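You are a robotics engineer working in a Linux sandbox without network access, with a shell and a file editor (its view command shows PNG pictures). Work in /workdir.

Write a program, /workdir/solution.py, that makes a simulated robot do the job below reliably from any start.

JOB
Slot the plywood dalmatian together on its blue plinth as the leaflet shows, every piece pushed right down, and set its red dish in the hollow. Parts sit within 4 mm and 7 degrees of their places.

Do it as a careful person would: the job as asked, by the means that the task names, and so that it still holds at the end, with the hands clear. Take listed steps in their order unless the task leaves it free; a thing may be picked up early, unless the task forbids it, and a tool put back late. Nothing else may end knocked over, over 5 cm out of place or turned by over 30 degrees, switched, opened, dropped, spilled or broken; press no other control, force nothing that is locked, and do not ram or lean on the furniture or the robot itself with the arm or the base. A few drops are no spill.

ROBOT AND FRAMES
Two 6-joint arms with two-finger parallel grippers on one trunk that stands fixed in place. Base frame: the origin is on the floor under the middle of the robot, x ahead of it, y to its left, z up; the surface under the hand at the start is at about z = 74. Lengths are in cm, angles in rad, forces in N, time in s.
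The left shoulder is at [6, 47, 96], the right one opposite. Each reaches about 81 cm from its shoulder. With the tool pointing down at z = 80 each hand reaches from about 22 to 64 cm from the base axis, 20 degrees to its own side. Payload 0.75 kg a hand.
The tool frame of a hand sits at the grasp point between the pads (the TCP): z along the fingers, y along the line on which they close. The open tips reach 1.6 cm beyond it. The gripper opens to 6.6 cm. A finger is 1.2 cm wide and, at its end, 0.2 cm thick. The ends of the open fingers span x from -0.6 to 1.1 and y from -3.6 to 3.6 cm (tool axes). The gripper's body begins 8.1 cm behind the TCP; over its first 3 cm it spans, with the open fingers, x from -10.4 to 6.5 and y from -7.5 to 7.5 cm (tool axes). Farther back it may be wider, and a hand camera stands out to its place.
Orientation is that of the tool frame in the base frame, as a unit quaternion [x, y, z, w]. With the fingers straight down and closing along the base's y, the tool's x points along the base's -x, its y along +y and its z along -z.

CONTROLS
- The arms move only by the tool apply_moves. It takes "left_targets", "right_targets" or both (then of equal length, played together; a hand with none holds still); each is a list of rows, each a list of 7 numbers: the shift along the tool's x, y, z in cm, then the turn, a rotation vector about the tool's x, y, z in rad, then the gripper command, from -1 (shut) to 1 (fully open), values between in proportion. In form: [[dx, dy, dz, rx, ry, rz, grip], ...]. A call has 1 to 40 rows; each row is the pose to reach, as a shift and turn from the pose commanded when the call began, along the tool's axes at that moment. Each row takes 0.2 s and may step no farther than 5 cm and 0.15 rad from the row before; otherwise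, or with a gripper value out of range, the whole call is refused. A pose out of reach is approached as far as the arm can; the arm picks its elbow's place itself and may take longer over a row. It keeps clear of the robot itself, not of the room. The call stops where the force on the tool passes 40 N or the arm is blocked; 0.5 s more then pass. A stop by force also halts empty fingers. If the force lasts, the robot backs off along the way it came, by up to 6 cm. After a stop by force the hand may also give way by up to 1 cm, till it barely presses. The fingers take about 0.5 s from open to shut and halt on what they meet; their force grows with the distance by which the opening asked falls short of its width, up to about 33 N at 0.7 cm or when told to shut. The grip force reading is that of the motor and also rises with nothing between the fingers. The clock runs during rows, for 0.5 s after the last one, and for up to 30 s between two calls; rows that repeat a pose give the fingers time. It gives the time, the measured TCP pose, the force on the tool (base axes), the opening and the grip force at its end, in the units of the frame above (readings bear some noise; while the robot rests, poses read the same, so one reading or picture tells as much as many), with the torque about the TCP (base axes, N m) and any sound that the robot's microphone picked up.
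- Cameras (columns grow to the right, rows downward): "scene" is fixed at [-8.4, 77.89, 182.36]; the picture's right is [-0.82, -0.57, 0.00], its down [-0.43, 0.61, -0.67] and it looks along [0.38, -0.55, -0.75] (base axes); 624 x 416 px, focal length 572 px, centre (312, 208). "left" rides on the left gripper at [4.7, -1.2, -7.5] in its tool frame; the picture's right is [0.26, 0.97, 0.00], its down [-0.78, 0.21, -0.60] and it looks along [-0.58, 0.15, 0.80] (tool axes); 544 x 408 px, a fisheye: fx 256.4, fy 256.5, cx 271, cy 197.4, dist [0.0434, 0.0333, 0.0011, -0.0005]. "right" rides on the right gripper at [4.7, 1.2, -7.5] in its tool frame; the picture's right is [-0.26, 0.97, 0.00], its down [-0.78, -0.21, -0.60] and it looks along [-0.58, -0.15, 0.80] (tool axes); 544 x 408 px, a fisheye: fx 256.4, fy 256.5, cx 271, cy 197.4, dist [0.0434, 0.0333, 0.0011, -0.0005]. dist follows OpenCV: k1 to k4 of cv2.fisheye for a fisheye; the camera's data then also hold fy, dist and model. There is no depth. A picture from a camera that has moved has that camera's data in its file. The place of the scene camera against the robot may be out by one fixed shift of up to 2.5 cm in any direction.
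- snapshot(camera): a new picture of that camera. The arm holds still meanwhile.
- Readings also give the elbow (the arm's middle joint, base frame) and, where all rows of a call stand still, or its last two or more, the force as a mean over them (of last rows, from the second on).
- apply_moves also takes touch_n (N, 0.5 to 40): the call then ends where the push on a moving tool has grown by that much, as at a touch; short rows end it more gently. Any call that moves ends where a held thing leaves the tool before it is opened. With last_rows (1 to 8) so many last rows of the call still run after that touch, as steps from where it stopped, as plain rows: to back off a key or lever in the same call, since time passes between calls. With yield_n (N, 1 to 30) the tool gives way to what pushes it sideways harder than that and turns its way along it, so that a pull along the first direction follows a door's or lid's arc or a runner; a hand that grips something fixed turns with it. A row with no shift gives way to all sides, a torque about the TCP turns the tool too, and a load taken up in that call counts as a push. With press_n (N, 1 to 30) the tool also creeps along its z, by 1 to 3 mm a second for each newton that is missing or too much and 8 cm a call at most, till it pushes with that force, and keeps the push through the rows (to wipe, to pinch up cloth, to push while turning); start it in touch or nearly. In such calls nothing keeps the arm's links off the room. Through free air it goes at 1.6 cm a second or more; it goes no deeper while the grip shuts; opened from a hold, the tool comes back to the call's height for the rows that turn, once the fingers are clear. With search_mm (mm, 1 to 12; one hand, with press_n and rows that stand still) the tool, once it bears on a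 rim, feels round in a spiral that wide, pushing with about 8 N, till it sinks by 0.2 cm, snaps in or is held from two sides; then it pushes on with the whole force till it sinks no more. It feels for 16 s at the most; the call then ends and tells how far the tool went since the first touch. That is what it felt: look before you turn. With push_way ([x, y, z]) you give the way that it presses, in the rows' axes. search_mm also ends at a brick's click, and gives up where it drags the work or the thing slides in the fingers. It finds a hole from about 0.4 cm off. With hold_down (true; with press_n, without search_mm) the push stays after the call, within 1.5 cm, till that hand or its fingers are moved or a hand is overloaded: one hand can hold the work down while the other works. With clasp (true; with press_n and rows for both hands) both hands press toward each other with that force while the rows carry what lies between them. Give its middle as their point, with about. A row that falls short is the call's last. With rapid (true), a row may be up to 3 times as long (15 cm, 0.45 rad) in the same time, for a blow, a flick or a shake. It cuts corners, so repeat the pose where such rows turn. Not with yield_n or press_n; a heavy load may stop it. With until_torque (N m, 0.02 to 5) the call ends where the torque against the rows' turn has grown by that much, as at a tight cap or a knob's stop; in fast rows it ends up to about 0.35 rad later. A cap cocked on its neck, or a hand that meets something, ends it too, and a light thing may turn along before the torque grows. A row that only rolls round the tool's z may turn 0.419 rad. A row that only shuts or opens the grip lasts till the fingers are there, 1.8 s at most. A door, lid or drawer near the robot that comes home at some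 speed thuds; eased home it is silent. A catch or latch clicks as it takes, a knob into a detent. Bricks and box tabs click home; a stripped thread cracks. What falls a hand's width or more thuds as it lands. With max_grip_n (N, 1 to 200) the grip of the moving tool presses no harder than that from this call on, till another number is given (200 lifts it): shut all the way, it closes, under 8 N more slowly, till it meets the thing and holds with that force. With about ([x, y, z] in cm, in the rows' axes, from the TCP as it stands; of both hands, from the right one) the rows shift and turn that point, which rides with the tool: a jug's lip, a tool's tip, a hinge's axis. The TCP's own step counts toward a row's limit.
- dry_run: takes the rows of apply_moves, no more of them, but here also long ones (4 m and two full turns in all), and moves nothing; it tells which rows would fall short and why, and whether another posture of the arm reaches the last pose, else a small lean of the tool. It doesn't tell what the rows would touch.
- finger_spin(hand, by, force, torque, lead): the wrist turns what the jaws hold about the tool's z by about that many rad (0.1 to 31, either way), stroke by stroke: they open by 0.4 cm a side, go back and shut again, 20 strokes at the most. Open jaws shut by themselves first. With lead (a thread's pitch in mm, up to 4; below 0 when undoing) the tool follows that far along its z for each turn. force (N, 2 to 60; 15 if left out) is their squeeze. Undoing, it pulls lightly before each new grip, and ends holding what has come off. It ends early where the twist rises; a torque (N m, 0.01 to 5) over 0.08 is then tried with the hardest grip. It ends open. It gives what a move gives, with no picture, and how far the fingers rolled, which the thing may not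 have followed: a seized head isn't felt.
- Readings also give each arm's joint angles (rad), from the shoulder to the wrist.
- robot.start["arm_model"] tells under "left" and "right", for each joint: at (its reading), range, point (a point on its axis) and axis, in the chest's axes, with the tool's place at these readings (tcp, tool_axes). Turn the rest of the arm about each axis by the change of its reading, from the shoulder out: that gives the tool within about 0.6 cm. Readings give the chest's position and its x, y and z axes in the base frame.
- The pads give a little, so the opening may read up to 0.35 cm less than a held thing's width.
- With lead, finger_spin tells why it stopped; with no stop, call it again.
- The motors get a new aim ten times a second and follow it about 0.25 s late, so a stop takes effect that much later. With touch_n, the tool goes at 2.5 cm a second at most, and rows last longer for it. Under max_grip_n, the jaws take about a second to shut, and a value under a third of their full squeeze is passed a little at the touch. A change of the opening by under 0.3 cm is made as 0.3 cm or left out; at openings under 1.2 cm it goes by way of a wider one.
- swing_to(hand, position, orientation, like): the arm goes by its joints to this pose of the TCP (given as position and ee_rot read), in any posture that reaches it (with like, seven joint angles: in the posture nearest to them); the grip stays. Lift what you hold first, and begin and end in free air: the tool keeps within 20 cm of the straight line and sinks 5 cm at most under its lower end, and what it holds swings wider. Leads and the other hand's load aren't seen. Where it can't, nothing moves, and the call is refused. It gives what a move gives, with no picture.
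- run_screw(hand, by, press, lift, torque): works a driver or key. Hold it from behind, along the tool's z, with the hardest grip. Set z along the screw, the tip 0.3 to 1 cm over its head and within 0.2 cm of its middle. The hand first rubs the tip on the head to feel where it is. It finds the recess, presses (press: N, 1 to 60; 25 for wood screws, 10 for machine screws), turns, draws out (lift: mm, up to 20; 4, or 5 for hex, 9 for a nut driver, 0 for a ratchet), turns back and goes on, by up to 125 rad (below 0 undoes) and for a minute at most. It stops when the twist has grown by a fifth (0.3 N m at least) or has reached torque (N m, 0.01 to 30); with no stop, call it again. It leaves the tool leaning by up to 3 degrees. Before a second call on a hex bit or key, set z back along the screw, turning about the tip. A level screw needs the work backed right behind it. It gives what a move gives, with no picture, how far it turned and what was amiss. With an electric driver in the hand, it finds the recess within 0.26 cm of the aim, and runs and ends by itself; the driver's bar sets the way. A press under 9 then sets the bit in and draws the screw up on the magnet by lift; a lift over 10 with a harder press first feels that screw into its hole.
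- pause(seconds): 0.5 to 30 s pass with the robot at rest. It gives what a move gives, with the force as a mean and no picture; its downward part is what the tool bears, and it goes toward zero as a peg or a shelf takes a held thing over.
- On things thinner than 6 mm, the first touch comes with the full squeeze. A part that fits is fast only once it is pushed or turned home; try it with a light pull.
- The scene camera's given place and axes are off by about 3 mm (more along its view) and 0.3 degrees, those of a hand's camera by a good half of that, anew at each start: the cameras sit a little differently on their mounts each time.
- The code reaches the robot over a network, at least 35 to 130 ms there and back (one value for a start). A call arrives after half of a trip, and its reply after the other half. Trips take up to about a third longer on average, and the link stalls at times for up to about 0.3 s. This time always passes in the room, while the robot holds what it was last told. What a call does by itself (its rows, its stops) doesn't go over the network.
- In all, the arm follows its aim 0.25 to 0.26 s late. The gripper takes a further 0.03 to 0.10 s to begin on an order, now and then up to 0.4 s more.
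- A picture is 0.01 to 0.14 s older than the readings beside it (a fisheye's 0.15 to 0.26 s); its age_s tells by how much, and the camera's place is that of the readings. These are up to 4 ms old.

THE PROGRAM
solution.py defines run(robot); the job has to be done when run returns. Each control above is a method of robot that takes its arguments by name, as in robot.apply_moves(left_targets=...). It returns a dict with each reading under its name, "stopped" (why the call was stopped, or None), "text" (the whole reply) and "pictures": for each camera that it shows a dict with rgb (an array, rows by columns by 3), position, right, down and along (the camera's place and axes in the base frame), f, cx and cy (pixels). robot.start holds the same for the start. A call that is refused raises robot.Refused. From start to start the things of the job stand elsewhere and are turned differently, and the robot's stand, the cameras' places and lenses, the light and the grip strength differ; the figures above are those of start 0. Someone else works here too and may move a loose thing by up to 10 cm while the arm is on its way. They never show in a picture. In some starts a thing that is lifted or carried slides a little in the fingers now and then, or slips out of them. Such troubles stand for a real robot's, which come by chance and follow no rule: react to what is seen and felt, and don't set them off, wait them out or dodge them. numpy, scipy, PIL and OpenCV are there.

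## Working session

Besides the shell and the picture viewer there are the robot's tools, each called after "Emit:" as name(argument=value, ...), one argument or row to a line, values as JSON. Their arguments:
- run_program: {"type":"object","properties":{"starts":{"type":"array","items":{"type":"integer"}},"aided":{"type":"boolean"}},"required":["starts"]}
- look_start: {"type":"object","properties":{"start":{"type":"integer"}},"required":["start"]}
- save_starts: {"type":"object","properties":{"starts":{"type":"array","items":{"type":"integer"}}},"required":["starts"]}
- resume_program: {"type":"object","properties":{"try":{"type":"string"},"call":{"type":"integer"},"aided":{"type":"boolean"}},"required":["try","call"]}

Start 0 reads:
clock: 0.0
left_position: [36.84, 19.68, 99.8]
left_ee_rot: [0.001, 1.0, 0.006, -0.009]
left_force: [0.2, -0.3, -0.5]
left_wrist_torque: [0.02, 0.03, -0.02]
left_gripper_width: 6.59
left_grasp_force: 0.1
left_joint angles: [0.723, 0.206, 0.0, 1.513, 0.003, 1.445, 0.719]
left_elbow: [15.0, 39.09, 124.17]
right_position: [28.25, -5.67, 106.2]
right_ee_rot: [-0.003, 1.0, -0.01, -0.005]
right_force: [0.3, 0.0, 0.8]
right_wrist_torque: [0.02, 0.03, -0.02]
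right_gripper_width: 6.59
right_grasp_force: 0.0
right_joint angles: [1.077, 0.428, 0.0, 0.963, 0.002, 1.772, 1.068]
right_elbow: [14.5, -31.32, 120.8]
chest position: [-0.0, -0.01, 96.0]
chest axes: [[1.0, 0.0, 0.0], [0.0, 1.0, 0.0], [0.0, 0.0, 1.0]]
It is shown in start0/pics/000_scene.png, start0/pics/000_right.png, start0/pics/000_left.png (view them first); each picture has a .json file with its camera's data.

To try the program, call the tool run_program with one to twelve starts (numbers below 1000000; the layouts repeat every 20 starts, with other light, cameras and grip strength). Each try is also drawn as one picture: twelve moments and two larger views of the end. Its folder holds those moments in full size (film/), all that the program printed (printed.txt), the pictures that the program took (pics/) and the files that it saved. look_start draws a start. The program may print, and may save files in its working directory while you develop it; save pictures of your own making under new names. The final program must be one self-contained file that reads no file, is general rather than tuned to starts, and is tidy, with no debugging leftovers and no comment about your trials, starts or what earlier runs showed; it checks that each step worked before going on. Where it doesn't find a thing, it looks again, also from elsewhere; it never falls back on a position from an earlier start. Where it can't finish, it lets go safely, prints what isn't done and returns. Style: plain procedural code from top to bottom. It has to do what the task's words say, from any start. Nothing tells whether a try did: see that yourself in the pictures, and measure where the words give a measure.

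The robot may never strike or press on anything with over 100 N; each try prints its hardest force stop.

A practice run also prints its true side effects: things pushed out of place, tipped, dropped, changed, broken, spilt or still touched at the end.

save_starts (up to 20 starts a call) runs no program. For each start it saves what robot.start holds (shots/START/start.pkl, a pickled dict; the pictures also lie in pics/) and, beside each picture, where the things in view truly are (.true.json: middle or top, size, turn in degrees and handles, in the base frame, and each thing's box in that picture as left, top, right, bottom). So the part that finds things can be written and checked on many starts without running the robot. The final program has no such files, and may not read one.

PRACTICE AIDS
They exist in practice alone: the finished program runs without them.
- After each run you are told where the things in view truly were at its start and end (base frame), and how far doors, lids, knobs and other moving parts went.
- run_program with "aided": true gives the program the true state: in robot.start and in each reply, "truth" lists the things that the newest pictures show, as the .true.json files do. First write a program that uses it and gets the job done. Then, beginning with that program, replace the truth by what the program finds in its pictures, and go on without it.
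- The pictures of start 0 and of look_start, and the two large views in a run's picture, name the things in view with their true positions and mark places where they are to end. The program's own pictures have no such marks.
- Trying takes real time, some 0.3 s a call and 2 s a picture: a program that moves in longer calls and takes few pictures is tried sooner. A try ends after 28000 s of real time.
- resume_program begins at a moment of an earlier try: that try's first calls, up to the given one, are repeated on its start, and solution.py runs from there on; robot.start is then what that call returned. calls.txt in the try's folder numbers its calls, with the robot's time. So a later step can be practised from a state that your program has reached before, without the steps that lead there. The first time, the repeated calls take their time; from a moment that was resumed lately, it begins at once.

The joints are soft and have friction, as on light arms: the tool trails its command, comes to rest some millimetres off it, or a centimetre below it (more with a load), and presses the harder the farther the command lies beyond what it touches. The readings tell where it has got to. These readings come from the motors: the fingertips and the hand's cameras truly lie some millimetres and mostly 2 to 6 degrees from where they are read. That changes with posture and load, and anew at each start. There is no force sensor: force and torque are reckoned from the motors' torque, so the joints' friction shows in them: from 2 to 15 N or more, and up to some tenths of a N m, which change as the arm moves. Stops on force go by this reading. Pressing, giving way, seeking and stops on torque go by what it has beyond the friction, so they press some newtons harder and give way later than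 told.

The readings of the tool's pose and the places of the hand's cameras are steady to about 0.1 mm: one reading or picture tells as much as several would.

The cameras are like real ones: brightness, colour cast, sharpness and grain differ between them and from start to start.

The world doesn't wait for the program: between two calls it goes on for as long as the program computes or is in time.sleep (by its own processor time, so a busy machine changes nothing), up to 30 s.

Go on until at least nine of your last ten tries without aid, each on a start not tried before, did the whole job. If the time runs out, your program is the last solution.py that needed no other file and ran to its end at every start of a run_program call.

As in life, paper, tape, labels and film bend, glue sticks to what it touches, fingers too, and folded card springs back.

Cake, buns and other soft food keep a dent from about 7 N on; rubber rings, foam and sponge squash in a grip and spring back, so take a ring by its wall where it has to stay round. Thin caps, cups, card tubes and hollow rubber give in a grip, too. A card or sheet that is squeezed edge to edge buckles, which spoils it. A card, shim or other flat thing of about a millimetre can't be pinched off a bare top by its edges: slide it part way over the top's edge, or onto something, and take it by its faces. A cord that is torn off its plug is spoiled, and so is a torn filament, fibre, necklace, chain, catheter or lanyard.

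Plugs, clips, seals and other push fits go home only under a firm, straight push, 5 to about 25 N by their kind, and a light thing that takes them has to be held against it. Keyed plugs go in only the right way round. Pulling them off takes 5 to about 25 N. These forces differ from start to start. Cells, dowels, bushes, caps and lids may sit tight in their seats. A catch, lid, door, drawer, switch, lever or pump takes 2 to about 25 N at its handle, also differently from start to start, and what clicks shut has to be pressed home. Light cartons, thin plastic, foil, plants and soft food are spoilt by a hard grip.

```bash
cd /workdir; ls -laR . | head -50; cat start0/pics/*.json; nproc; free -g; python3 -c "import cv2, numpy, scipy; print(cv2.__version__, numpy.__version__, scipy.__version__)"; pip list 2>/dev/null
```

```text
.:
total 16
drwxr-xr-x  4 agent agent 4096 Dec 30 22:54 .
drwxr-xr-x 22 root  root  4096 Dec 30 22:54 ..
drwxr-xr-x  2 agent agent 4096 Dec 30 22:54 pics
drwxr-xr-x  3 agent agent 4096 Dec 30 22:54 start0

./pics:
total 8
drwxr-xr-x 2 agent agent 4096 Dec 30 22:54 .
drwxr-xr-x 4 agent agent 4096 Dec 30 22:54 ..

./start0:
total 12
drwxr-xr-x 3 agent agent 4096 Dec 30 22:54 .
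drwxr-xr-x 4 agent agent 4096 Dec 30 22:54 ..
drwxr-xr-x 2 agent agent 4096 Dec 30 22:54 pics

./start0/pics:
total 1080
drwxr-xr-x 2 agent agent   4096 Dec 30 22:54 .
drwxr-xr-x 3 agent agent   4096 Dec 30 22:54 ..
-rw-r--r-- 1 agent agent    271 Jan  1  1970 000_left.json
-rw-r--r-- 1 agent agent 376068 Jan  1  1970 000_left.png
-rw-r--r-- 1 agent agent    272 Jan  1  1970 000_right.json
-rw-r--r-- 1 agent agent 324102 Jan  1  1970 000_right.png
-rw-r--r-- 1 agent agent    194 Jan  1  1970 000_scene.json
-rw-r--r-- 1 agent agent 379348 Jan  1  1970 000_scene.png
{"position": [32.35, 18.35, 107.56], "right": [-0.2532, 0.9673, 0.0136], "down": [0.7865, 0.1976, 0.585], "along": [0.5632, 0.1588, -0.8109], "f": 256.4, "cx": 271.0, "cy": 197.4, "fy": 256.5, "dist": [0.0434, 0.0333, 0.0011, -0.0005], "model": "fisheye", "age_s": 0.207}{"position": [23.63, -4.37, 113.7], "right": [0.2486, 0.9683, -0.0236], "down": [0.7834, -0.1867, 0.5928], "along": [0.5697, -0.1659, -0.805], "f": 256.4, "cx": 271.0, "cy": 197.4, "fy": 256.5, "dist": [0.0434, 0.0333, 0.0011, -0.0005], "model": "fisheye", "age_s": 0.197}{"position": [-8.4, 77.89, 182.36], "right": [-0.8215, -0.5703, 0.0], "down": [-0.4254, 0.6128, -0.666], "along": [0.3798, -0.5471, -0.746], "f": 571.5, "cx": 312.0, "cy": 208.0, "age_s": 0.068}2
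               total        used        free      shared  buff/cache   available
Mem:               3           0           3           0           0           3
Swap:              0           0           0
4.12.0 2.3.5 1.16.1
```

View /workdir/start0/pics/000_scene.png

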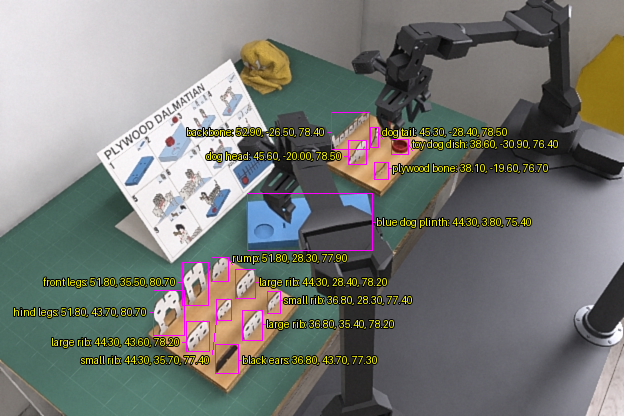

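View /workdir/start0/pics/000_right.png

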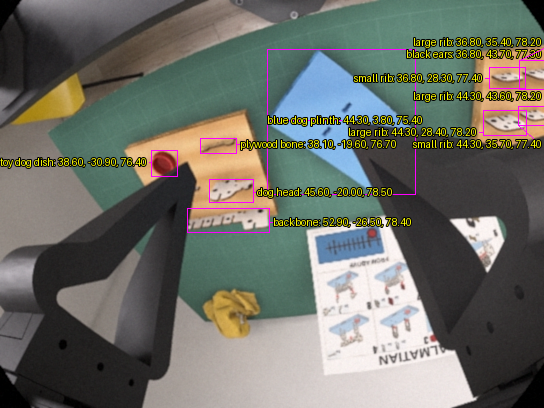

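View /workdir/start0/pics/000_left.png

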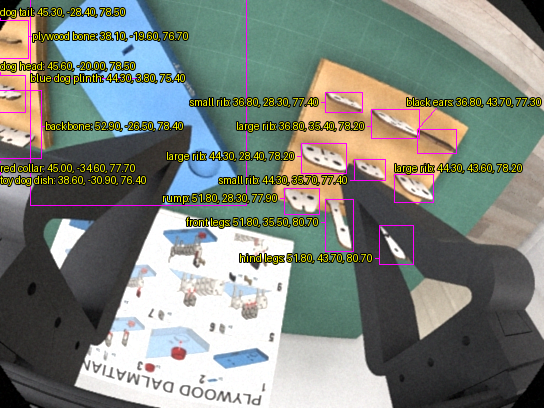

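Emit:
save_starts(
  starts=[0,1,2,3,4,5,6,7,8,9,10,11,12,13,14,15,16,17,18,19],
)

```text
shots/0: start.pkl, pics/000_scene.true.json, pics/000_right.true.json, pics/000_left.true.json
shots/1: start.pkl, pics/000_scene.true.json, pics/000_right.true.json, pics/000_left.true.json
shots/2: start.pkl, pics/000_scene.true.json, pics/000_right.true.json, pics/000_left.true.json
shots/3: start.pkl, pics/000_scene.true.json, pics/000_right.true.json, pics/000_left.true.json
shots/4: start.pkl, pics/000_scene.true.json, pics/000_right.true.json, pics/000_left.true.json
shots/5: start.pkl, pics/000_scene.true.json, pics/000_right.true.json, pics/000_left.true.json
shots/6: start.pkl, pics/000_scene.true.json, pics/000_right.true.json, pics/000_left.true.json
shots/7: start.pkl, pics/000_scene.true.json, pics/000_right.true.json, pics/000_left.true.json
shots/8: start.pkl, pics/000_scene.true.json, pics/000_right.true.json, pics/000_left.true.json
shots/9: start.pkl, pics/000_scene.true.json, pics/000_right.true.json, pics/000_left.true.json
shots/10: start.pkl, pics/000_scene.true.json, pics/000_right.true.json, pics/000_left.true.json
shots/11: start.pkl, pics/000_scene.true.json, pics/000_right.true.json, pics/000_left.true.json
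shots/12: start.pkl, pics/000_scene.true.json, pics/000_right.true.json, pics/000_left.true.json
shots/13: start.pkl, pics/000_scene.true.json, pics/000_right.true.json, pics/000_left.true.json
shots/14: start.pkl, pics/000_scene.true.json, pics/000_right.true.json, pics/000_left.true.json
shots/15: start.pkl, pics/000_scene.true.json, pics/000_right.true.json, pics/000_left.true.json
shots/16: start.pkl, pics/000_scene.true.json, pics/000_right.true.json, pics/000_left.true.json
shots/17: start.pkl, pics/000_scene.true.json, pics/000_right.true.json, pics/000_left.true.json
shots/18: start.pkl, pics/000_scene.true.json, pics/000_right.true.json, pics/000_left.true.json
shots/19: start.pkl, pics/000_scene.true.json, pics/000_right.true.json, pics/000_left.true.json
```

Emit:
look_start(
  start=1,
)

```text
clock: 0.0
left_position: [32.87, 32.49, 108.52]
left_ee_rot: [0.001, 1.0, 0.005, -0.008]
left_force: [0.2, 0.3, -0.6]
left_wrist_torque: [-0.01, 0.02, 0.01]
left_gripper_width: 6.6
left_grasp_force: 0.2
left_joint angles: [0.496, -0.164, 0.0, 1.67, -0.002, 1.655, 0.494]
left_elbow: [6.89, 46.5, 126.61]
right_position: [35.05, -1.36, 97.67]
right_ee_rot: [-0.005, 1.0, -0.01, -0.007]
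right_force: [0.7, 1.6, -0.2]
right_wrist_torque: [0.03, 0.03, -0.01]
right_gripper_width: 6.6
right_grasp_force: 0.1
right_joint angles: [1.004, 0.75, 0.0, 0.695, 0.002, 1.721, 0.993]
right_elbow: [19.3, -26.12, 113.9]
chest position: [-0.0, -0.01, 96.01]
chest axes: [[1.0, 0.0, 0.0], [0.0, 1.0, 0.0], [0.0, 0.0, 1.0]]
pictures: runs/002_start1/pics/000_scene.png, runs/002_start1/pics/000_right.png, runs/002_start1/pics/000_left.png
```

```bash
cd /workdir; python3 -c "
import json
for c in ['scene','right','left']:
    d=json.load(open(f'shots/0/pics/000_{c}.true.json'))
    print(c, type(d))
    if isinstance(d,dict): print(d.keys())
    for t in (d if isinstance(d,list) else d.get('things',d)): print(t)
"; python3 -c "
import pickle
d=pickle.load(open('/workdir/shots/0/start.pkl','rb'))
for k,v in d.items():
    if k!='pictures': print(k, v)
print({c:{k:(v if k!='rgb' else v.shape) for k,v in p.items()} for c,p in d['pictures'].items()})
"
```

```text
scene <class 'dict'>
dict_keys(['time_s', 'things'])
{'name': 'blue dog plinth', 'centre': [44.3, 3.8, 75.4], 'size': [30.0, 13.0, 2.8], 'yaw': -140.0, 'tilt': 0, 'foot_top_z': [74.0, 76.8], 'box': [247, 193, 372, 250]}
{'name': 'hind legs', 'centre': [51.8, 43.7, 80.7], 'size': [7.0, 0.4, 11.0], 'yaw': -90.0, 'tilt': 0, 'foot_top_z': [75.2, 86.2], 'box': [153, 290, 184, 335]}
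{'name': 'front legs', 'centre': [51.8, 35.5, 80.7], 'size': [6.0, 0.4, 11.0], 'yaw': -90.0, 'tilt': 0, 'foot_top_z': [75.2, 86.2], 'box': [182, 262, 208, 305]}
{'name': 'rump', 'centre': [51.8, 28.3, 77.9], 'size': [5.2, 0.4, 5.5], 'yaw': -90.0, 'tilt': 0, 'foot_top_z': [75.2, 80.7], 'box': [211, 257, 228, 281]}
{'name': 'large rib', 'centre': [44.3, 43.6, 78.2], 'size': [5.8, 0.4, 6.0], 'yaw': -90.0, 'tilt': 1, 'foot_top_z': [75.1, 81.2], 'box': [186, 321, 209, 351]}
{'name': 'small rib', 'centre': [44.3, 35.7, 77.4], 'size': [4.2, 0.4, 4.4], 'yaw': -90.0, 'tilt': 1, 'foot_top_z': [75.1, 79.6], 'box': [216, 299, 231, 320]}
{'name': 'large rib', 'centre': [44.3, 28.4, 78.2], 'size': [5.8, 0.4, 6.0], 'yaw': -90.0, 'tilt': 1, 'foot_top_z': [75.1, 81.2], 'box': [235, 269, 255, 298]}
{'name': 'black ears', 'centre': [36.8, 43.7, 77.3], 'size': [6.4, 0.4, 4.1], 'yaw': -90.0, 'tilt': 0, 'foot_top_z': [75.2, 79.3], 'box': [215, 344, 238, 373]}
{'name': 'large rib', 'centre': [36.8, 35.4, 78.2], 'size': [5.8, 0.4, 6.0], 'yaw': -90.0, 'tilt': 1, 'foot_top_z': [75.1, 81.2], 'box': [242, 310, 262, 340]}
{'name': 'small rib', 'centre': [36.8, 28.3, 77.4], 'size': [4.2, 0.4, 4.4], 'yaw': -90.0, 'tilt': 1, 'foot_top_z': [75.1, 79.6], 'box': [267, 291, 280, 313]}
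{'name': 'backbone', 'centre': [52.9, -26.5, 78.4], 'size': [22.0, 0.4, 6.4], 'yaw': -92.0, 'tilt': 0, 'foot_top_z': [75.2, 81.6], 'box': [331, 112, 369, 149]}
{'name': 'dog head', 'centre': [45.6, -20.0, 78.5], 'size': [7.8, 0.4, 6.6], 'yaw': -92.0, 'tilt': 0, 'foot_top_z': [75.2, 81.8], 'box': [348, 140, 366, 164]}
{'name': 'dog tail', 'centre': [45.3, -28.4, 78.5], 'size': [3.1, 0.4, 6.6], 'yaw': -92.0, 'tilt': 0, 'foot_top_z': [75.2, 81.8], 'box': [370, 127, 378, 147]}
{'name': 'red collar', 'centre': [45.0, -34.6, 77.7], 'size': [4.6, 0.4, 5.1], 'yaw': -92.0, 'tilt': 1, 'foot_top_z': [75.1, 80.3]}
{'name': 'plywood bone', 'centre': [38.1, -19.6, 76.7], 'size': [6.0, 0.4, 2.9], 'yaw': -92.0, 'tilt': 0, 'foot_top_z': [75.2, 78.1], 'box': [374, 162, 388, 179]}
{'name': 'toy dog dish', 'centre': [38.6, -30.9, 76.4], 'size': [4.6, 4.6, 2.4], 'yaw': -92.0, 'tilt': 0, 'foot_top_z': [75.2, 77.6], 'box': [391, 139, 408, 154]}
right <class 'dict'>
dict_keys(['time_s', 'things'])
{'name': 'blue dog plinth', 'centre': [44.3, 3.8, 75.4], 'size': [30.0, 13.0, 2.8], 'yaw': -140.0, 'tilt': 0, 'foot_top_z': [74.0, 76.8], 'box': [267, 49, 415, 194]}
{'name': 'hind legs', 'centre': [51.8, 43.7, 80.7], 'size': [7.0, 0.4, 11.0], 'yaw': -90.0, 'tilt': 0, 'foot_top_z': [75.2, 86.2]}
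{'name': 'front legs', 'centre': [51.8, 35.5, 80.7], 'size': [6.0, 0.4, 11.0], 'yaw': -90.0, 'tilt': 0, 'foot_top_z': [75.2, 86.2]}
{'name': 'rump', 'centre': [51.8, 28.3, 77.9], 'size': [5.2, 0.4, 5.5], 'yaw': -90.0, 'tilt': 0, 'foot_top_z': [75.2, 80.7]}
{'name': 'large rib', 'centre': [44.3, 43.6, 78.2], 'size': [5.8, 0.4, 6.0], 'yaw': -90.0, 'tilt': 1, 'foot_top_z': [75.1, 81.2], 'box': [547, 98, 588, 124]}
{'name': 'small rib', 'centre': [44.3, 35.7, 77.4], 'size': [4.2, 0.4, 4.4], 'yaw': -90.0, 'tilt': 1, 'foot_top_z': [75.1, 79.6], 'box': [518, 106, 549, 125]}
{'name': 'large rib', 'centre': [44.3, 28.4, 78.2], 'size': [5.8, 0.4, 6.0], 'yaw': -90.0, 'tilt': 1, 'foot_top_z': [75.1, 81.2], 'box': [483, 110, 526, 135]}
{'name': 'black ears', 'centre': [36.8, 43.7, 77.3], 'size': [6.4, 0.4, 4.1], 'yaw': -90.0, 'tilt': 0, 'foot_top_z': [75.2, 79.3], 'box': [552, 54, 582, 80]}
{'name': 'large rib', 'centre': [36.8, 35.4, 78.2], 'size': [5.8, 0.4, 6.0], 'yaw': -90.0, 'tilt': 1, 'foot_top_z': [75.1, 81.2], 'box': [519, 60, 568, 89]}
{'name': 'small rib', 'centre': [36.8, 28.3, 77.4], 'size': [4.2, 0.4, 4.4], 'yaw': -90.0, 'tilt': 1, 'foot_top_z': [75.1, 79.6], 'box': [489, 67, 525, 88]}
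{'name': 'backbone', 'centre': [52.9, -26.5, 78.4], 'size': [22.0, 0.4, 6.4], 'yaw': -92.0, 'tilt': 0, 'foot_top_z': [75.2, 81.6], 'box': [187, 208, 269, 232]}
{'name': 'dog head', 'centre': [45.6, -20.0, 78.5], 'size': [7.8, 0.4, 6.6], 'yaw': -92.0, 'tilt': 0, 'foot_top_z': [75.2, 81.8], 'box': [209, 179, 253, 202]}
{'name': 'dog tail', 'centre': [45.3, -28.4, 78.5], 'size': [3.1, 0.4, 6.6], 'yaw': -92.0, 'tilt': 0, 'foot_top_z': [75.2, 81.8]}
{'name': 'red collar', 'centre': [45.0, -34.6, 77.7], 'size': [4.6, 0.4, 5.1], 'yaw': -92.0, 'tilt': 1, 'foot_top_z': [75.1, 80.3]}
{'name': 'plywood bone', 'centre': [38.1, -19.6, 76.7], 'size': [6.0, 0.4, 2.9], 'yaw': -92.0, 'tilt': 0, 'foot_top_z': [75.2, 78.1], 'box': [200, 138, 236, 153]}
{'name': 'toy dog dish', 'centre': [38.6, -30.9, 76.4], 'size': [4.6, 4.6, 2.4], 'yaw': -92.0, 'tilt': 0, 'foot_top_z': [75.2, 77.6], 'box': [151, 150, 177, 176]}
left <class 'dict'>
dict_keys(['time_s', 'things'])
{'name': 'blue dog plinth', 'centre': [44.3, 3.8, 75.4], 'size': [30.0, 13.0, 2.8], 'yaw': -140.0, 'tilt': 0, 'foot_top_z': [74.0, 76.8], 'box': [30, -46, 246, 205]}
{'name': 'hind legs', 'centre': [51.8, 43.7, 80.7], 'size': [7.0, 0.4, 11.0], 'yaw': -90.0, 'tilt': 0, 'foot_top_z': [75.2, 86.2], 'box': [379, 225, 413, 264]}
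{'name': 'front legs', 'centre': [51.8, 35.5, 80.7], 'size': [6.0, 0.4, 11.0], 'yaw': -90.0, 'tilt': 0, 'foot_top_z': [75.2, 86.2], 'box': [325, 199, 353, 251]}
{'name': 'rump', 'centre': [51.8, 28.3, 77.9], 'size': [5.2, 0.4, 5.5], 'yaw': -90.0, 'tilt': 0, 'foot_top_z': [75.2, 80.7], 'box': [284, 188, 319, 214]}
{'name': 'large rib', 'centre': [44.3, 43.6, 78.2], 'size': [5.8, 0.4, 6.0], 'yaw': -90.0, 'tilt': 1, 'foot_top_z': [75.1, 81.2], 'box': [394, 174, 433, 202]}
{'name': 'small rib', 'centre': [44.3, 35.7, 77.4], 'size': [4.2, 0.4, 4.4], 'yaw': -90.0, 'tilt': 1, 'foot_top_z': [75.1, 79.6], 'box': [354, 159, 385, 180]}
{'name': 'large rib', 'centre': [44.3, 28.4, 78.2], 'size': [5.8, 0.4, 6.0], 'yaw': -90.0, 'tilt': 1, 'foot_top_z': [75.1, 81.2], 'box': [301, 143, 346, 173]}
{'name': 'black ears', 'centre': [36.8, 43.7, 77.3], 'size': [6.4, 0.4, 4.1], 'yaw': -90.0, 'tilt': 0, 'foot_top_z': [75.2, 79.3], 'box': [417, 129, 456, 153]}
{'name': 'large rib', 'centre': [36.8, 35.4, 78.2], 'size': [5.8, 0.4, 6.0], 'yaw': -90.0, 'tilt': 1, 'foot_top_z': [75.1, 81.2], 'box': [371, 109, 419, 138]}
{'name': 'small rib', 'centre': [36.8, 28.3, 77.4], 'size': [4.2, 0.4, 4.4], 'yaw': -90.0, 'tilt': 1, 'foot_top_z': [75.1, 79.6], 'box': [325, 92, 362, 112]}
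{'name': 'backbone', 'centre': [52.9, -26.5, 78.4], 'size': [22.0, 0.4, 6.4], 'yaw': -92.0, 'tilt': 0, 'foot_top_z': [75.2, 81.6], 'box': [-51, 90, 41, 158]}
{'name': 'dog head', 'centre': [45.6, -20.0, 78.5], 'size': [7.8, 0.4, 6.6], 'yaw': -92.0, 'tilt': 0, 'foot_top_z': [75.2, 81.8], 'box': [-30, 75, 25, 112]}
{'name': 'dog tail', 'centre': [45.3, -28.4, 78.5], 'size': [3.1, 0.4, 6.6], 'yaw': -92.0, 'tilt': 0, 'foot_top_z': [75.2, 81.8], 'box': [-43, 72, -14, 92]}
{'name': 'red collar', 'centre': [45.0, -34.6, 77.7], 'size': [4.6, 0.4, 5.1], 'yaw': -92.0, 'tilt': 1, 'foot_top_z': [75.1, 80.3], 'box': [-40, 74, -35, 80]}
{'name': 'plywood bone', 'centre': [38.1, -19.6, 76.7], 'size': [6.0, 0.4, 2.9], 'yaw': -92.0, 'tilt': 0, 'foot_top_z': [75.2, 78.1], 'box': [-20, 20, 28, 58]}
{'name': 'toy dog dish', 'centre': [38.6, -30.9, 76.4], 'size': [4.6, 4.6, 2.4], 'yaw': -92.0, 'tilt': 0, 'foot_top_z': [75.2, 77.6], 'box': [-34, 38, -28, 52]}
stopped None
text clock: 0.0
left_position: [36.84, 19.68, 99.8]
left_ee_rot: [0.001, 1.0, 0.006, -0.009]
left_force: [0.2, -0.3, -0.5]
left_wrist_torque: [0.02, 0.03, -0.02]
left_gripper_width: 6.59
left_grasp_force: 0.1
left_joint angles: [0.723, 0.206, 0.0, 1.513, 0.003, 1.445, 0.719]
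left_elbow: [15.0, 39.09, 124.17]
right_position: [28.25, -5.67, 106.2]
right_ee_rot: [-0.003, 1.0, -0.01, -0.005]
right_force: [0.3, 0.0, 0.8]
right_wrist_torque: [0.02, 0.03, -0.02]
right_gripper_width: 6.59
right_grasp_force: 0.0
right_joint angles: [1.077, 0.428, 0.0, 0.963, 0.002, 1.772, 1.068]
right_elbow: [14.5, -31.32, 120.8]
chest position: [-0.0, -0.01, 96.0]
chest axes: [[1.0, 0.0, 0.0], [0.0, 1.0, 0.0], [0.0, 0.0, 1.0]]
clock 0.0
left_position [36.84, 19.68, 99.8]
left_ee_rot [0.001, 1.0, 0.006, -0.009]
left_force [0.2, -0.3, -0.5]
left_wrist_torque [0.02, 0.03, -0.02]
left_gripper_width 6.59
left_grasp_force 0.1
left_joint angles [0.723, 0.206, 0.0, 1.513, 0.003, 1.445, 0.719]
left_elbow [15.0, 39.09, 124.17]
right_position [28.25, -5.67, 106.2]
right_ee_rot [-0.003, 1.0, -0.01, -0.005]
right_force [0.3, 0.0, 0.8]
right_wrist_torque [0.02, 0.03, -0.02]
right_gripper_width 6.59
right_grasp_force 0.0
right_joint angles [1.077, 0.428, 0.0, 0.963, 0.002, 1.772, 1.068]
right_elbow [14.5, -31.32, 120.8]
chest position [-0.0, -0.01, 96.0]
chest axes [[1.0, 0.0, 0.0], [0.0, 1.0, 0.0], [0.0, 0.0, 1.0]]
arm_model {'left': {'at': [0.72326, 0.20525, 0.0, 1.5125, 0.00367, 1.44548, 0.7196], 'range': [[-3.05433, 3.05433], [-1.81514, 1.22173], [0.0, 0.0], [0.03491, 3.10669], [-3.05433, 3.05433], [-1.8326, 2.19911], [-3.05433, 3.05433]], 'point': [[6.0, 47.0, -4.8], [6.0, 47.0, 0.0], [6.0, 47.0, 0.0], [14.95, 39.09, 28.16], [29.78, 26.0, 25.23], [37.2, 19.45, 23.77], [37.0, 19.57, 13.29]], 'axis': [[0.0, 0.0, -1.0], [0.6619, 0.7496, 0.0], [0.0, 0.0, 0.0], [0.6619, 0.7496, 0.0], [-0.7415, 0.6548, 0.1464], [0.6615, 0.75, -0.0036], [0.0186, -0.0116, 0.9998]], 'slides': [False, False, False, False, False, False, False], 'tcp': [36.84, 19.68, 3.8], 'tool_axes': [[-0.9998, 0.0024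, 0.0178], [0.0026, 0.9999, 0.0115], [-0.0178, 0.0116, -0.9998]]}, 'right': {'at': [1.07652, 0.42761, 0.0, 0.96429, 0.00087, 1.77238, 1.06849], 'range': [[-3.05433, 3.05433], [-1.81514, 1.22173], [0.0, 0.0], [0.03491, 3.10669], [-3.05433, 3.05433], [-1.8326, 2.19911], [-3.05433, 3.05433]], 'point': [[6.0, -47.0, -4.81], [6.0, -47.0, 0.0], [6.0, -47.0, 0.0], [14.47, -31.28, 24.83], [23.81, -13.95, 28.39], [28.48, -5.29, 30.17], [28.36, -5.49, 19.69]], 'axis': [[0.0, 0.0, 1.0], [-0.8803, 0.4745, 0.0], [0.0, 0.0, 0.0], [-0.8803, 0.4745, 0.0], [0.4669, 0.8662, 0.1779], [-0.8804, 0.4743, 0.0009], [-0.0115, -0.0195, -0.9997]], 'slides': [False, False, False, False, False, False, False], 'tcp': [28.26, -5.68, 10.2], 'tool_axes': [[-0.9999, -0.0073, 0.0109], [-0.0075, 0.9998, -0.0194], [-0.0107, -0.0195, -0.9998]]}}
{'scene': {'position': array([ -8.4 ,  77.89, 182.36]), 'right': array([-0.8215, -0.5703,  0.    ]), 'down': array([-0.4254,  0.6128, -0.666 ]), 'along': array([ 0.3798, -0.5471, -0.746 ]), 'f': 571.5, 'cx': 312.0, 'cy': 208.0, 'age_s': 0.068, 'rgb': (416, 624, 3)}, 'right': {'position': array([ 23.63,  -4.37, 113.7 ]), 'right': array([ 0.2486,  0.9683, -0.0236]), 'down': array([ 0.7834, -0.1867,  0.5928]), 'along': array([ 0.5697, -0.1659, -0.805 ]), 'f': 256.4, 'cx': 271.0, 'cy': 197.4, 'fy': 256.5, 'dist': array([ 0.0434,  0.0333,  0.0011, -0.0005]), 'model': 'fisheye', 'age_s': 0.197, 'rgb': (408, 544, 3)}, 'left': {'position': array([ 32.35,  18.35, 107.56]), 'right': array([-0.2532,  0.9673,  0.0136]), 'down': array([0.7865, 0.1976, 0.585 ]), 'along': array([ 0.5632,  0.1588, -0.8109]), 'f': 256.4, 'cx': 271.0, 'cy': 197.4, 'fy': 256.5, 'dist': array([ 0.0434,  0.0333,  0.0011, -0.0005]), 'model': 'fisheye', 'age_s': 0.207, 'rgb': (408, 544, 3)}}
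```

View /workdir/runs/002_start1/pics/000_scene.png

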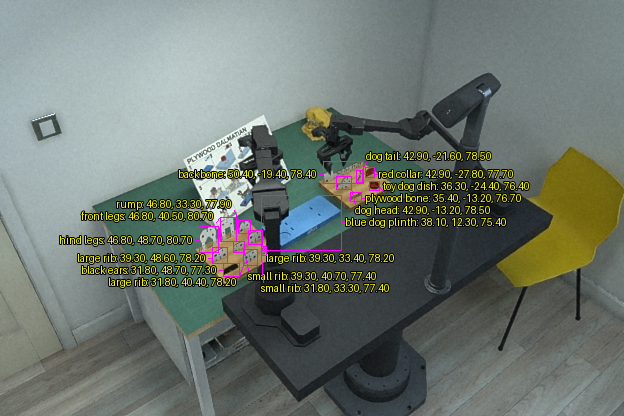

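```bash
cd /workdir; cat > /tmp/a.py <<'E'
import json,pickle,numpy as np
from PIL import Image
for s in range(20):
    T={}
    d=json.load(open(f'shots/{s}/pics/000_scene.true.json'))
    st=pickle.load(open(f'shots/{s}/start.pkl','rb'))
    print(s, 'cam',st['pictures']['scene']['position'],st['pictures']['scene']['f'],st['pictures']['scene']['rgb'].shape,'L',st['left_position'],'R',st['right_position'], st['chest position'], st['arm_model']['left']['point'][1])
    print('   ', '; '.join(f"{t['name'].replace('dog ','')[:9]} {t['centre'][0]},{t['centre'][1]} {t['yaw']:.0f}" for t in d['things']))
    print('   ', [ (t['size'],t['foot_top_z']) for t in d['things'][:3]])
ims=[Image.fromarray(pickle.load(open(f'shots/{s}/start.pkl','rb'))['pictures']['scene']['rgb']) for s in range(20)]
for k in range(2):
    M=Image.new('RGB',(624*3,416*4))
    for i,im in enumerate(ims[k*10:k*10+10]): M.paste(im,((i%3)*624,(i//3)*416))
    M.save(f'/tmp/m{k}.png')
E
python3 /tmp/a.py
```

```text
0 cam [ -8.4   77.89 182.36] 571.5 (416, 624, 3) L [36.84, 19.68, 99.8] R [28.25, -5.67, 106.2] [-0.0, -0.01, 96.0] [6.0, 47.0, 0.0]
    blue plin 44.3,3.8 -140; hind legs 51.8,43.7 -90; front leg 51.8,35.5 -90; rump 51.8,28.3 -90; large rib 44.3,43.6 -90; small rib 44.3,35.7 -90; large rib 44.3,28.4 -90; black ear 36.8,43.7 -90; large rib 36.8,35.4 -90; small rib 36.8,28.3 -90; backbone 52.9,-26.5 -92; head 45.6,-20.0 -92; tail 45.3,-28.4 -92; red colla 45.0,-34.6 -92; plywood b 38.1,-19.6 -92; toy dish 38.6,-30.9 -92
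    [([30.0, 13.0, 2.8], [74.0, 76.8]), ([7.0, 0.4, 11.0], [75.2, 86.2]), ([6.0, 0.4, 11.0], [75.2, 86.2])]
1 cam [-94.31 111.92 229.9 ] 571.5 (416, 624, 3) L [32.87, 32.49, 108.52] R [35.05, -1.36, 97.67] [-0.0, -0.01, 96.01] [6.0, 47.0, 0.0]
    blue plin 38.1,12.3 -87; hind legs 46.8,48.7 -90; front leg 46.8,40.5 -90; rump 46.8,33.3 -90; large rib 39.3,48.6 -90; small rib 39.3,40.7 -90; large rib 39.3,33.4 -90; black ear 31.8,48.7 -90; large rib 31.8,40.4 -90; small rib 31.8,33.3 -90; backbone 50.4,-19.4 -90; head 42.9,-13.2 -90; tail 42.9,-21.6 -90; red colla 42.9,-27.8 -90; plywood b 35.4,-13.2 -90; toy dish 36.3,-24.4 -90
    [([30.0, 13.0, 2.8], [74.0, 76.8]), ([7.0, 0.4, 11.0], [75.2, 86.2]), ([6.0, 0.4, 11.0], [75.2, 86.2])]
2 cam [-21.28 -72.44 169.6 ] 571.5 (416, 624, 3) L [33.06, 12.52, 103.64] R [31.92, -15.23, 103.5] [-0.0, -0.01, 95.98] [6.0, 47.0, 0.0]
    blue plin 49.5,0.3 -98; hind legs 56.8,38.7 -90; front leg 56.8,30.5 -90; rump 56.8,23.3 -90; large rib 49.3,38.6 -90; small rib 49.3,30.7 -90; large rib 49.3,23.4 -90; black ear 41.8,38.7 -90; large rib 41.8,30.4 -90; small rib 41.8,23.3 -90; backbone 57.7,-30.4 -89; head 50.1,-24.3 -89; tail 50.3,-32.7 -89; red colla 50.4,-39.0 -89; plywood b 42.6,-24.5 -89; toy dish 43.7,-35.7 -89
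    [([30.0, 13.0, 2.8], [74.0, 76.8]), ([7.0, 0.4, 11.0], [75.2, 86.2]), ([6.0, 0.4, 11.0], [75.2, 86.2])]
3 cam [  1.9  -69.42 189.46] 571.5 (416, 624, 3) L [39.76, 19.6, 99.31] R [32.97, -12.37, 98.42] [0.03, 0.0, 96.01] [6.0, 47.0, 0.0]
    blue plin 41.6,0.6 2; hind legs 46.8,38.7 -90; front leg 46.8,30.5 -90; rump 46.8,23.3 -90; large rib 39.3,38.7 -90; small rib 39.3,30.7 -90; large rib 39.3,23.5 -90; black ear 31.8,38.7 -90; large rib 31.8,30.5 -90; small rib 31.8,23.3 -90; backbone 47.2,-29.6 -94; head 40.2,-22.9 -94; tail 39.6,-31.2 -94; red colla 39.1,-37.5 -94; plywood b 32.8,-22.3 -94; toy dish 32.8,-33.5 -94
    [([30.0, 13.0, 2.8], [74.0, 76.8]), ([7.0, 0.4, 11.0], [75.2, 86.2]), ([6.0, 0.4, 11.0], [75.2, 86.2])]
4 cam [ -41.28 -101.28  184.43] 571.5 (416, 624, 3) L [35.36, 22.26, 100.91] R [34.83, -3.99, 95.59] [-0.01, -0.02, 95.99] [6.0, 47.0, 0.0]
    blue plin 47.6,11.5 -98; hind legs 51.8,48.7 -90; front leg 51.8,40.5 -90; rump 51.8,33.3 -90; large rib 44.3,48.7 -90; small rib 44.3,40.7 -90; large rib 44.3,33.5 -90; black ear 36.8,48.7 -90; large rib 36.8,40.5 -90; small rib 36.8,33.3 -90; backbone 55.1,-20.2 -83; head 46.9,-14.9 -83; tail 47.9,-23.3 -83; red colla 48.6,-29.5 -83; plywood b 39.5,-15.8 -83; toy dish 41.7,-26.8 -83
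    [([30.0, 13.0, 2.8], [74.0, 76.8]), ([7.0, 0.4, 11.0], [75.2, 86.2]), ([6.0, 0.4, 11.0], [75.2, 86.2])]
5 cam [ 25.72 -63.96 147.98] 443.9 (416, 624, 3) L [37.92, 17.48, 98.27] R [27.99, -6.96, 105.95] [-0.01, 0.0, 96.0] [6.0, 47.0, 0.0]
    blue plin 43.3,2.6 10; hind legs 51.8,43.7 -90; front leg 51.8,35.5 -90; rump 51.8,28.3 -90; large rib 44.3,43.6 -90; small rib 44.3,35.7 -90; large rib 44.3,28.4 -90; black ear 36.8,43.7 -90; large rib 36.8,35.4 -90; small rib 36.8,28.3 -90; backbone 52.5,-26.8 -93; head 45.3,-20.2 -93; tail 44.9,-28.6 -93; red colla 44.6,-34.8 -93; plywood b 37.8,-19.8 -93; toy dish 38.2,-31.0 -93
    [([30.0, 13.0, 2.8], [74.0, 76.8]), ([7.0, 0.4, 11.0], [75.2, 86.2]), ([6.0, 0.4, 11.0], [75.2, 86.2])]
6 cam [  6.25  47.25 165.07] 450.2 (416, 624, 3) L [31.82, 15.52, 102.21] R [32.93, -12.62, 103.85] [0.01, 0.0, 96.01] [6.0, 47.0, 0.0]
    blue plin 42.3,2.1 -161; hind legs 51.8,43.7 -90; front leg 51.8,35.5 -90; rump 51.8,28.3 -90; large rib 44.3,43.7 -90; small rib 44.3,35.7 -90; large rib 44.3,28.5 -90; black ear 36.8,43.7 -90; large rib 36.8,35.5 -90; small rib 36.8,28.3 -90; backbone 54.1,-25.8 -90; head 46.6,-19.6 -90; tail 46.5,-28.0 -90; red colla 46.5,-34.2 -90; plywood b 39.1,-19.6 -90; toy dish 39.9,-30.8 -90
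    [([30.0, 13.0, 2.8], [74.0, 76.8]), ([7.0, 0.4, 11.0], [75.2, 86.2]), ([6.0, 0.4, 11.0], [75.2, 86.2])]
7 cam [-13.64  80.19 180.62] 571.5 (416, 624, 3) L [30.67, 17.66, 106.98] R [28.04, -6.86, 107.54] [-0.0, 0.01, 95.99] [6.0, 47.0, 0.0]
    blue plin 44.4,4.7 -22; hind legs 51.8,43.7 -90; front leg 51.8,35.5 -90; rump 51.8,28.3 -90; large rib 44.3,43.6 -90; small rib 44.3,35.7 -90; large rib 44.3,28.4 -90; black ear 36.8,43.7 -90; large rib 36.8,35.4 -90; small rib 36.8,28.3 -90; backbone 53.7,-30.8 -109; head 48.6,-22.5 -109; tail 45.9,-30.5 -109; red colla 43.9,-36.4 -109; plywood b 41.5,-20.2 -109; toy dish 38.7,-31.1 -109
    [([30.0, 13.0, 2.8], [74.0, 76.8]), ([7.0, 0.4, 11.0], [75.2, 86.2]), ([6.0, 0.4, 11.0], [75.2, 86.2])]
8 cam [-18.77 -41.9  145.17] 559.9 (416, 624, 3) L [39.95, 26.22, 105.09] R [34.57, -6.64, 101.07] [-0.02, -0.0, 96.01] [6.0, 47.0, 0.0]
    blue plin 39.1,9.7 81; hind legs 46.8,48.7 -90; front leg 46.8,40.5 -90; rump 46.8,33.3 -90; large rib 39.3,48.7 -90; small rib 39.3,40.7 -90; large rib 39.3,33.5 -90; black ear 31.8,48.7 -90; large rib 31.8,40.5 -90; small rib 31.8,33.3 -90; backbone 49.8,-22.0 -95; head 42.8,-15.2 -95; tail 42.1,-23.6 -95; red colla 41.6,-29.8 -95; plywood b 35.3,-14.6 -95; toy dish 35.3,-25.8 -95
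    [([30.0, 13.0, 2.8], [74.0, 76.8]), ([7.0, 0.4, 11.0], [75.2, 86.2]), ([6.0, 0.4, 11.0], [75.2, 86.2])]
9 cam [-38.06 -72.06 219.72] 571.5 (416, 624, 3) L [42.15, 31.25, 105.45] R [28.26, -5.55, 107.31] [-0.01, -0.0, 95.99] [6.0, 47.0, 0.0]
    blue plin 35.9,9.0 -79; hind legs 46.8,48.7 -90; front leg 46.8,40.5 -90; rump 46.8,33.3 -90; large rib 39.3,48.6 -90; small rib 39.3,40.7 -90; large rib 39.3,33.4 -90; black ear 31.8,48.7 -90; large rib 31.8,40.4 -90; small rib 31.8,33.3 -90; backbone 49.2,-22.4 -96; head 42.4,-15.5 -96; tail 41.5,-23.8 -96; red colla 40.9,-30.0 -96; plywood b 34.9,-14.7 -96; toy dish 34.7,-26.0 -96
    [([30.0, 13.0, 2.8], [74.0, 76.8]), ([7.0, 0.4, 11.0], [75.2, 86.2]), ([6.0, 0.4, 11.0], [75.2, 86.2])]
10 cam [-41.57 -98.29 183.71] 571.5 (416, 624, 3) L [35.29, 22.54, 107.75] R [33.86, -9.57, 99.26] [0.02, 0.01, 95.99] [6.0, 47.0, 0.0]
    blue plin 43.4,5.7 -15; hind legs 51.8,48.7 -90; front leg 51.8,40.5 -90; rump 51.8,33.3 -90; large rib 44.3,48.6 -90; small rib 44.3,40.7 -90; large rib 44.3,33.4 -90; black ear 36.8,48.7 -90; large rib 36.8,40.4 -90; small rib 36.8,33.3 -90; backbone 51.8,-19.5 -90; head 44.3,-13.3 -90; tail 44.3,-21.7 -90; red colla 44.3,-27.9 -90; plywood b 36.8,-13.3 -90; toy dish 37.7,-24.5 -90
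    [([30.0, 13.0, 2.8], [74.0, 76.8]), ([7.0, 0.4, 11.0], [75.2, 86.2]), ([6.0, 0.4, 11.0], [75.2, 86.2])]
11 cam [-27.07 -87.4  202.65] 571.5 (416, 624, 3) L [43.92, 38.64, 102.96] R [35.0, 0.54, 95.58] [-0.01, 0.0, 96.01] [6.0, 47.0, 0.0]
    blue plin 45.7,14.6 -134; hind legs 51.8,53.7 -90; front leg 51.8,45.5 -90; rump 51.8,38.3 -90; large rib 44.3,53.7 -90; small rib 44.3,45.7 -90; large rib 44.3,38.5 -90; black ear 36.8,53.7 -90; large rib 36.8,45.5 -90; small rib 36.8,38.3 -90; backbone 52.3,-15.6 -89; head 44.7,-9.6 -89; tail 44.8,-18.0 -89; red colla 44.9,-24.2 -89; plywood b 37.2,-9.7 -89; toy dish 38.2,-20.8 -89
    [([30.0, 13.0, 2.8], [74.0, 76.8]), ([7.0, 0.4, 11.0], [75.2, 86.2]), ([6.0, 0.4, 11.0], [75.2, 86.2])]
12 cam [ -5.09 101.49 152.17] 571.5 (416, 624, 3) L [26.67, 11.34, 107.17] R [33.05, -12.27, 101.08] [0.01, 0.01, 95.99] [6.0, 47.0, 0.0]
    blue plin 52.7,3.1 -148; hind legs 61.8,43.7 -90; front leg 61.8,35.5 -90; rump 61.8,28.3 -90; large rib 54.3,43.6 -90; small rib 54.3,35.7 -90; large rib 54.3,28.4 -90; black ear 46.8,43.7 -90; large rib 46.8,35.4 -90; small rib 46.8,28.3 -90; backbone 64.6,-25.0 -92; head 57.3,-18.6 -92; tail 57.0,-26.9 -92; red colla 56.7,-33.2 -92; plywood b 49.8,-18.3 -92; toy dish 50.3,-29.5 -92
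    [([30.0, 13.0, 2.8], [74.0, 76.8]), ([7.0, 0.4, 11.0], [75.2, 86.2]), ([6.0, 0.4, 11.0], [75.2, 86.2])]
13 cam [ -7.65  98.82 171.2 ] 571.5 (416, 624, 3) L [42.69, 31.21, 101.86] R [28.47, -4.29, 104.34] [0.01, 0.01, 95.98] [6.0, 47.0, 0.0]
    blue plin 39.3,9.4 -106; hind legs 46.8,48.7 -90; front leg 46.8,40.5 -90; rump 46.8,33.3 -90; large rib 39.3,48.7 -90; small rib 39.3,40.7 -90; large rib 39.3,33.5 -90; black ear 31.8,48.7 -90; large rib 31.8,40.5 -90; small rib 31.8,33.3 -90; backbone 48.4,-21.2 -86; head 40.5,-15.5 -86; red colla 41.4,-30.1 -86; plywood b 33.0,-16.0 -86; toy dish 34.6,-27.1 -86; rib holde 38.5,41.5 -90
    [([30.0, 13.0, 2.8], [74.0, 76.8]), ([7.0, 0.4, 11.0], [75.2, 86.2]), ([6.0, 0.4, 11.0], [75.2, 86.2])]
14 cam [-18.38  84.75 169.85] 571.5 (416, 624, 3) L [30.79, 17.44, 106.9] R [33.5, -10.87, 102.04] [-0.02, 0.01, 96.03] [6.0, 47.0, 0.0]
    blue plin 42.5,5.5 -37; hind legs 51.8,43.7 -90; front leg 51.8,35.5 -90; rump 51.8,28.3 -90; large rib 44.3,43.6 -90; small rib 44.3,35.7 -90; large rib 44.3,28.4 -90; black ear 36.8,43.7 -90; large rib 36.8,35.4 -90; small rib 36.8,28.3 -90; backbone 53.2,-24.8 -88; head 45.4,-18.9 -88; tail 45.8,-27.3 -88; red colla 46.0,-33.5 -88; plywood b 37.9,-19.2 -88; toy dish 39.3,-30.4 -88
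    [([30.0, 13.0, 2.8], [74.0, 76.8]), ([7.0, 0.4, 11.0], [75.2, 86.2]), ([6.0, 0.4, 11.0], [75.2, 86.2])]
15 cam [ -0.61  83.09 138.9 ] 532.0 (416, 624, 3) L [43.14, 39.44, 103.76] R [34.84, -4.25, 95.65] [-0.01, -0.01, 95.97] [6.0, 47.0, 0.0]
    blue plin 41.7,16.5 -92; hind legs 46.8,53.7 -90; front leg 46.8,45.5 -90; rump 46.8,38.3 -90; large rib 39.3,53.6 -90; small rib 39.3,45.7 -90; large rib 39.3,38.4 -90; black ear 31.8,53.7 -90; large rib 31.8,45.4 -90; small rib 31.8,38.3 -90; backbone 47.3,-14.1 -82; head 39.0,-9.1 -82; tail 40.2,-17.4 -82; red colla 41.2,-23.6 -82; plywood b 31.6,-10.2 -82; toy dish 34.1,-21.1 -82
    [([30.0, 13.0, 2.8], [74.0, 76.8]), ([7.0, 0.4, 11.0], [75.2, 86.2]), ([6.0, 0.4, 11.0], [75.2, 86.2])]
16 cam [ 29.94  70.69 145.11] 413.9 (416, 624, 3) L [27.6, 8.67, 105.57] R [30.58, -17.83, 107.74] [0.02, 0.0, 96.01] [6.0, 47.0, 0.0]
    blue plin 49.2,-4.0 178; hind legs 56.8,38.7 -90; front leg 56.8,30.5 -90; rump 56.8,23.3 -90; large rib 49.3,38.6 -90; small rib 49.3,30.7 -90; large rib 49.3,23.4 -90; black ear 41.8,38.7 -90; large rib 41.8,30.4 -90; small rib 41.8,23.3 -90; backbone 56.8,-31.8 -92; head 49.5,-25.4 -92; tail 49.3,-33.8 -92; red colla 49.1,-40.0 -92; plywood b 42.0,-25.1 -92; toy dish 42.6,-36.3 -92
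    [([30.0, 13.0, 2.8], [74.0, 76.8]), ([7.0, 0.4, 11.0], [75.2, 86.2]), ([6.0, 0.4, 11.0], [75.2, 86.2])]
17 cam [ 26.37  85.52 137.09] 490.9 (416, 624, 3) L [34.64, 23.44, 106.94] R [34.48, -7.03, 100.97] [0.02, -0.01, 96.01] [6.0, 47.0, 0.0]
    blue plin 49.5,8.6 -127; hind legs 56.8,48.7 -90; front leg 56.8,40.5 -90; rump 56.8,33.3 -90; large rib 49.3,48.6 -90; small rib 49.3,40.7 -90; large rib 49.3,33.4 -90; black ear 41.8,48.7 -90; large rib 41.8,40.4 -90; small rib 41.8,33.3 -90; backbone 56.9,-23.6 -99; head 50.5,-16.3 -99; tail 49.2,-24.6 -99; red colla 48.2,-30.8 -99; plywood b 43.0,-15.2 -99; toy dish 42.2,-26.4 -99
    [([30.0, 13.0, 2.8], [74.0, 76.8]), ([7.0, 0.4, 11.0], [75.2, 86.2]), ([6.0, 0.4, 11.0], [75.2, 86.2])]
18 cam [  4.83  18.61 175.07] 530.8 (416, 624, 3) L [41.1, 37.08, 108.31] R [34.12, -8.78, 101.5] [-0.0, 0.01, 95.99] [6.0, 47.0, 0.0]
    blue plin 37.4,9.4 -91; hind legs 47.3,48.7 -89; front leg 47.5,40.5 -89; rump 47.6,33.3 -89; large rib 39.8,48.5 -89; small rib 40.0,40.5 -89; large rib 40.1,33.3 -89; black ear 32.3,48.5 -89; large rib 32.5,40.2 -89; small rib 32.6,33.0 -89; backbone 47.7,-19.5 -84; head 39.6,-14.1 -84; tail 40.4,-22.5 -84; red colla 41.0,-28.7 -84; plywood b 32.1,-14.8 -84; toy dish 34.1,-25.9 -84
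    [([30.0, 13.0, 2.8], [74.0, 76.8]), ([7.0, 0.4, 11.0], [75.2, 86.2]), ([6.0, 0.4, 11.0], [75.2, 86.2])]
19 cam [ 22.46 -73.35 113.42] 571.5 (416, 624, 3) L [34.32, 23.9, 107.75] R [34.76, -4.85, 95.72] [-0.0, -0.0, 95.99] [6.0, 47.0, 0.0]
    blue plin 43.6,10.0 -62; hind legs 56.8,48.7 -90; front leg 56.8,40.5 -90; rump 56.8,33.3 -90; large rib 49.3,48.6 -90; small rib 49.3,40.7 -90; large rib 49.3,33.4 -90; black ear 41.8,48.7 -90; large rib 41.8,40.4 -90; small rib 41.8,33.3 -90; backbone 57.7,-20.3 -89; head 50.1,-14.2 -89; tail 50.2,-22.6 -89; red colla 50.4,-28.9 -89; plywood b 42.6,-14.4 -89; toy dish 43.7,-25.6 -89
    [([30.0, 13.0, 2.8], [74.0, 76.8]), ([7.0, 0.4, 11.0], [75.2, 86.2]), ([6.0, 0.4, 11.0], [75.2, 86.2])]
```

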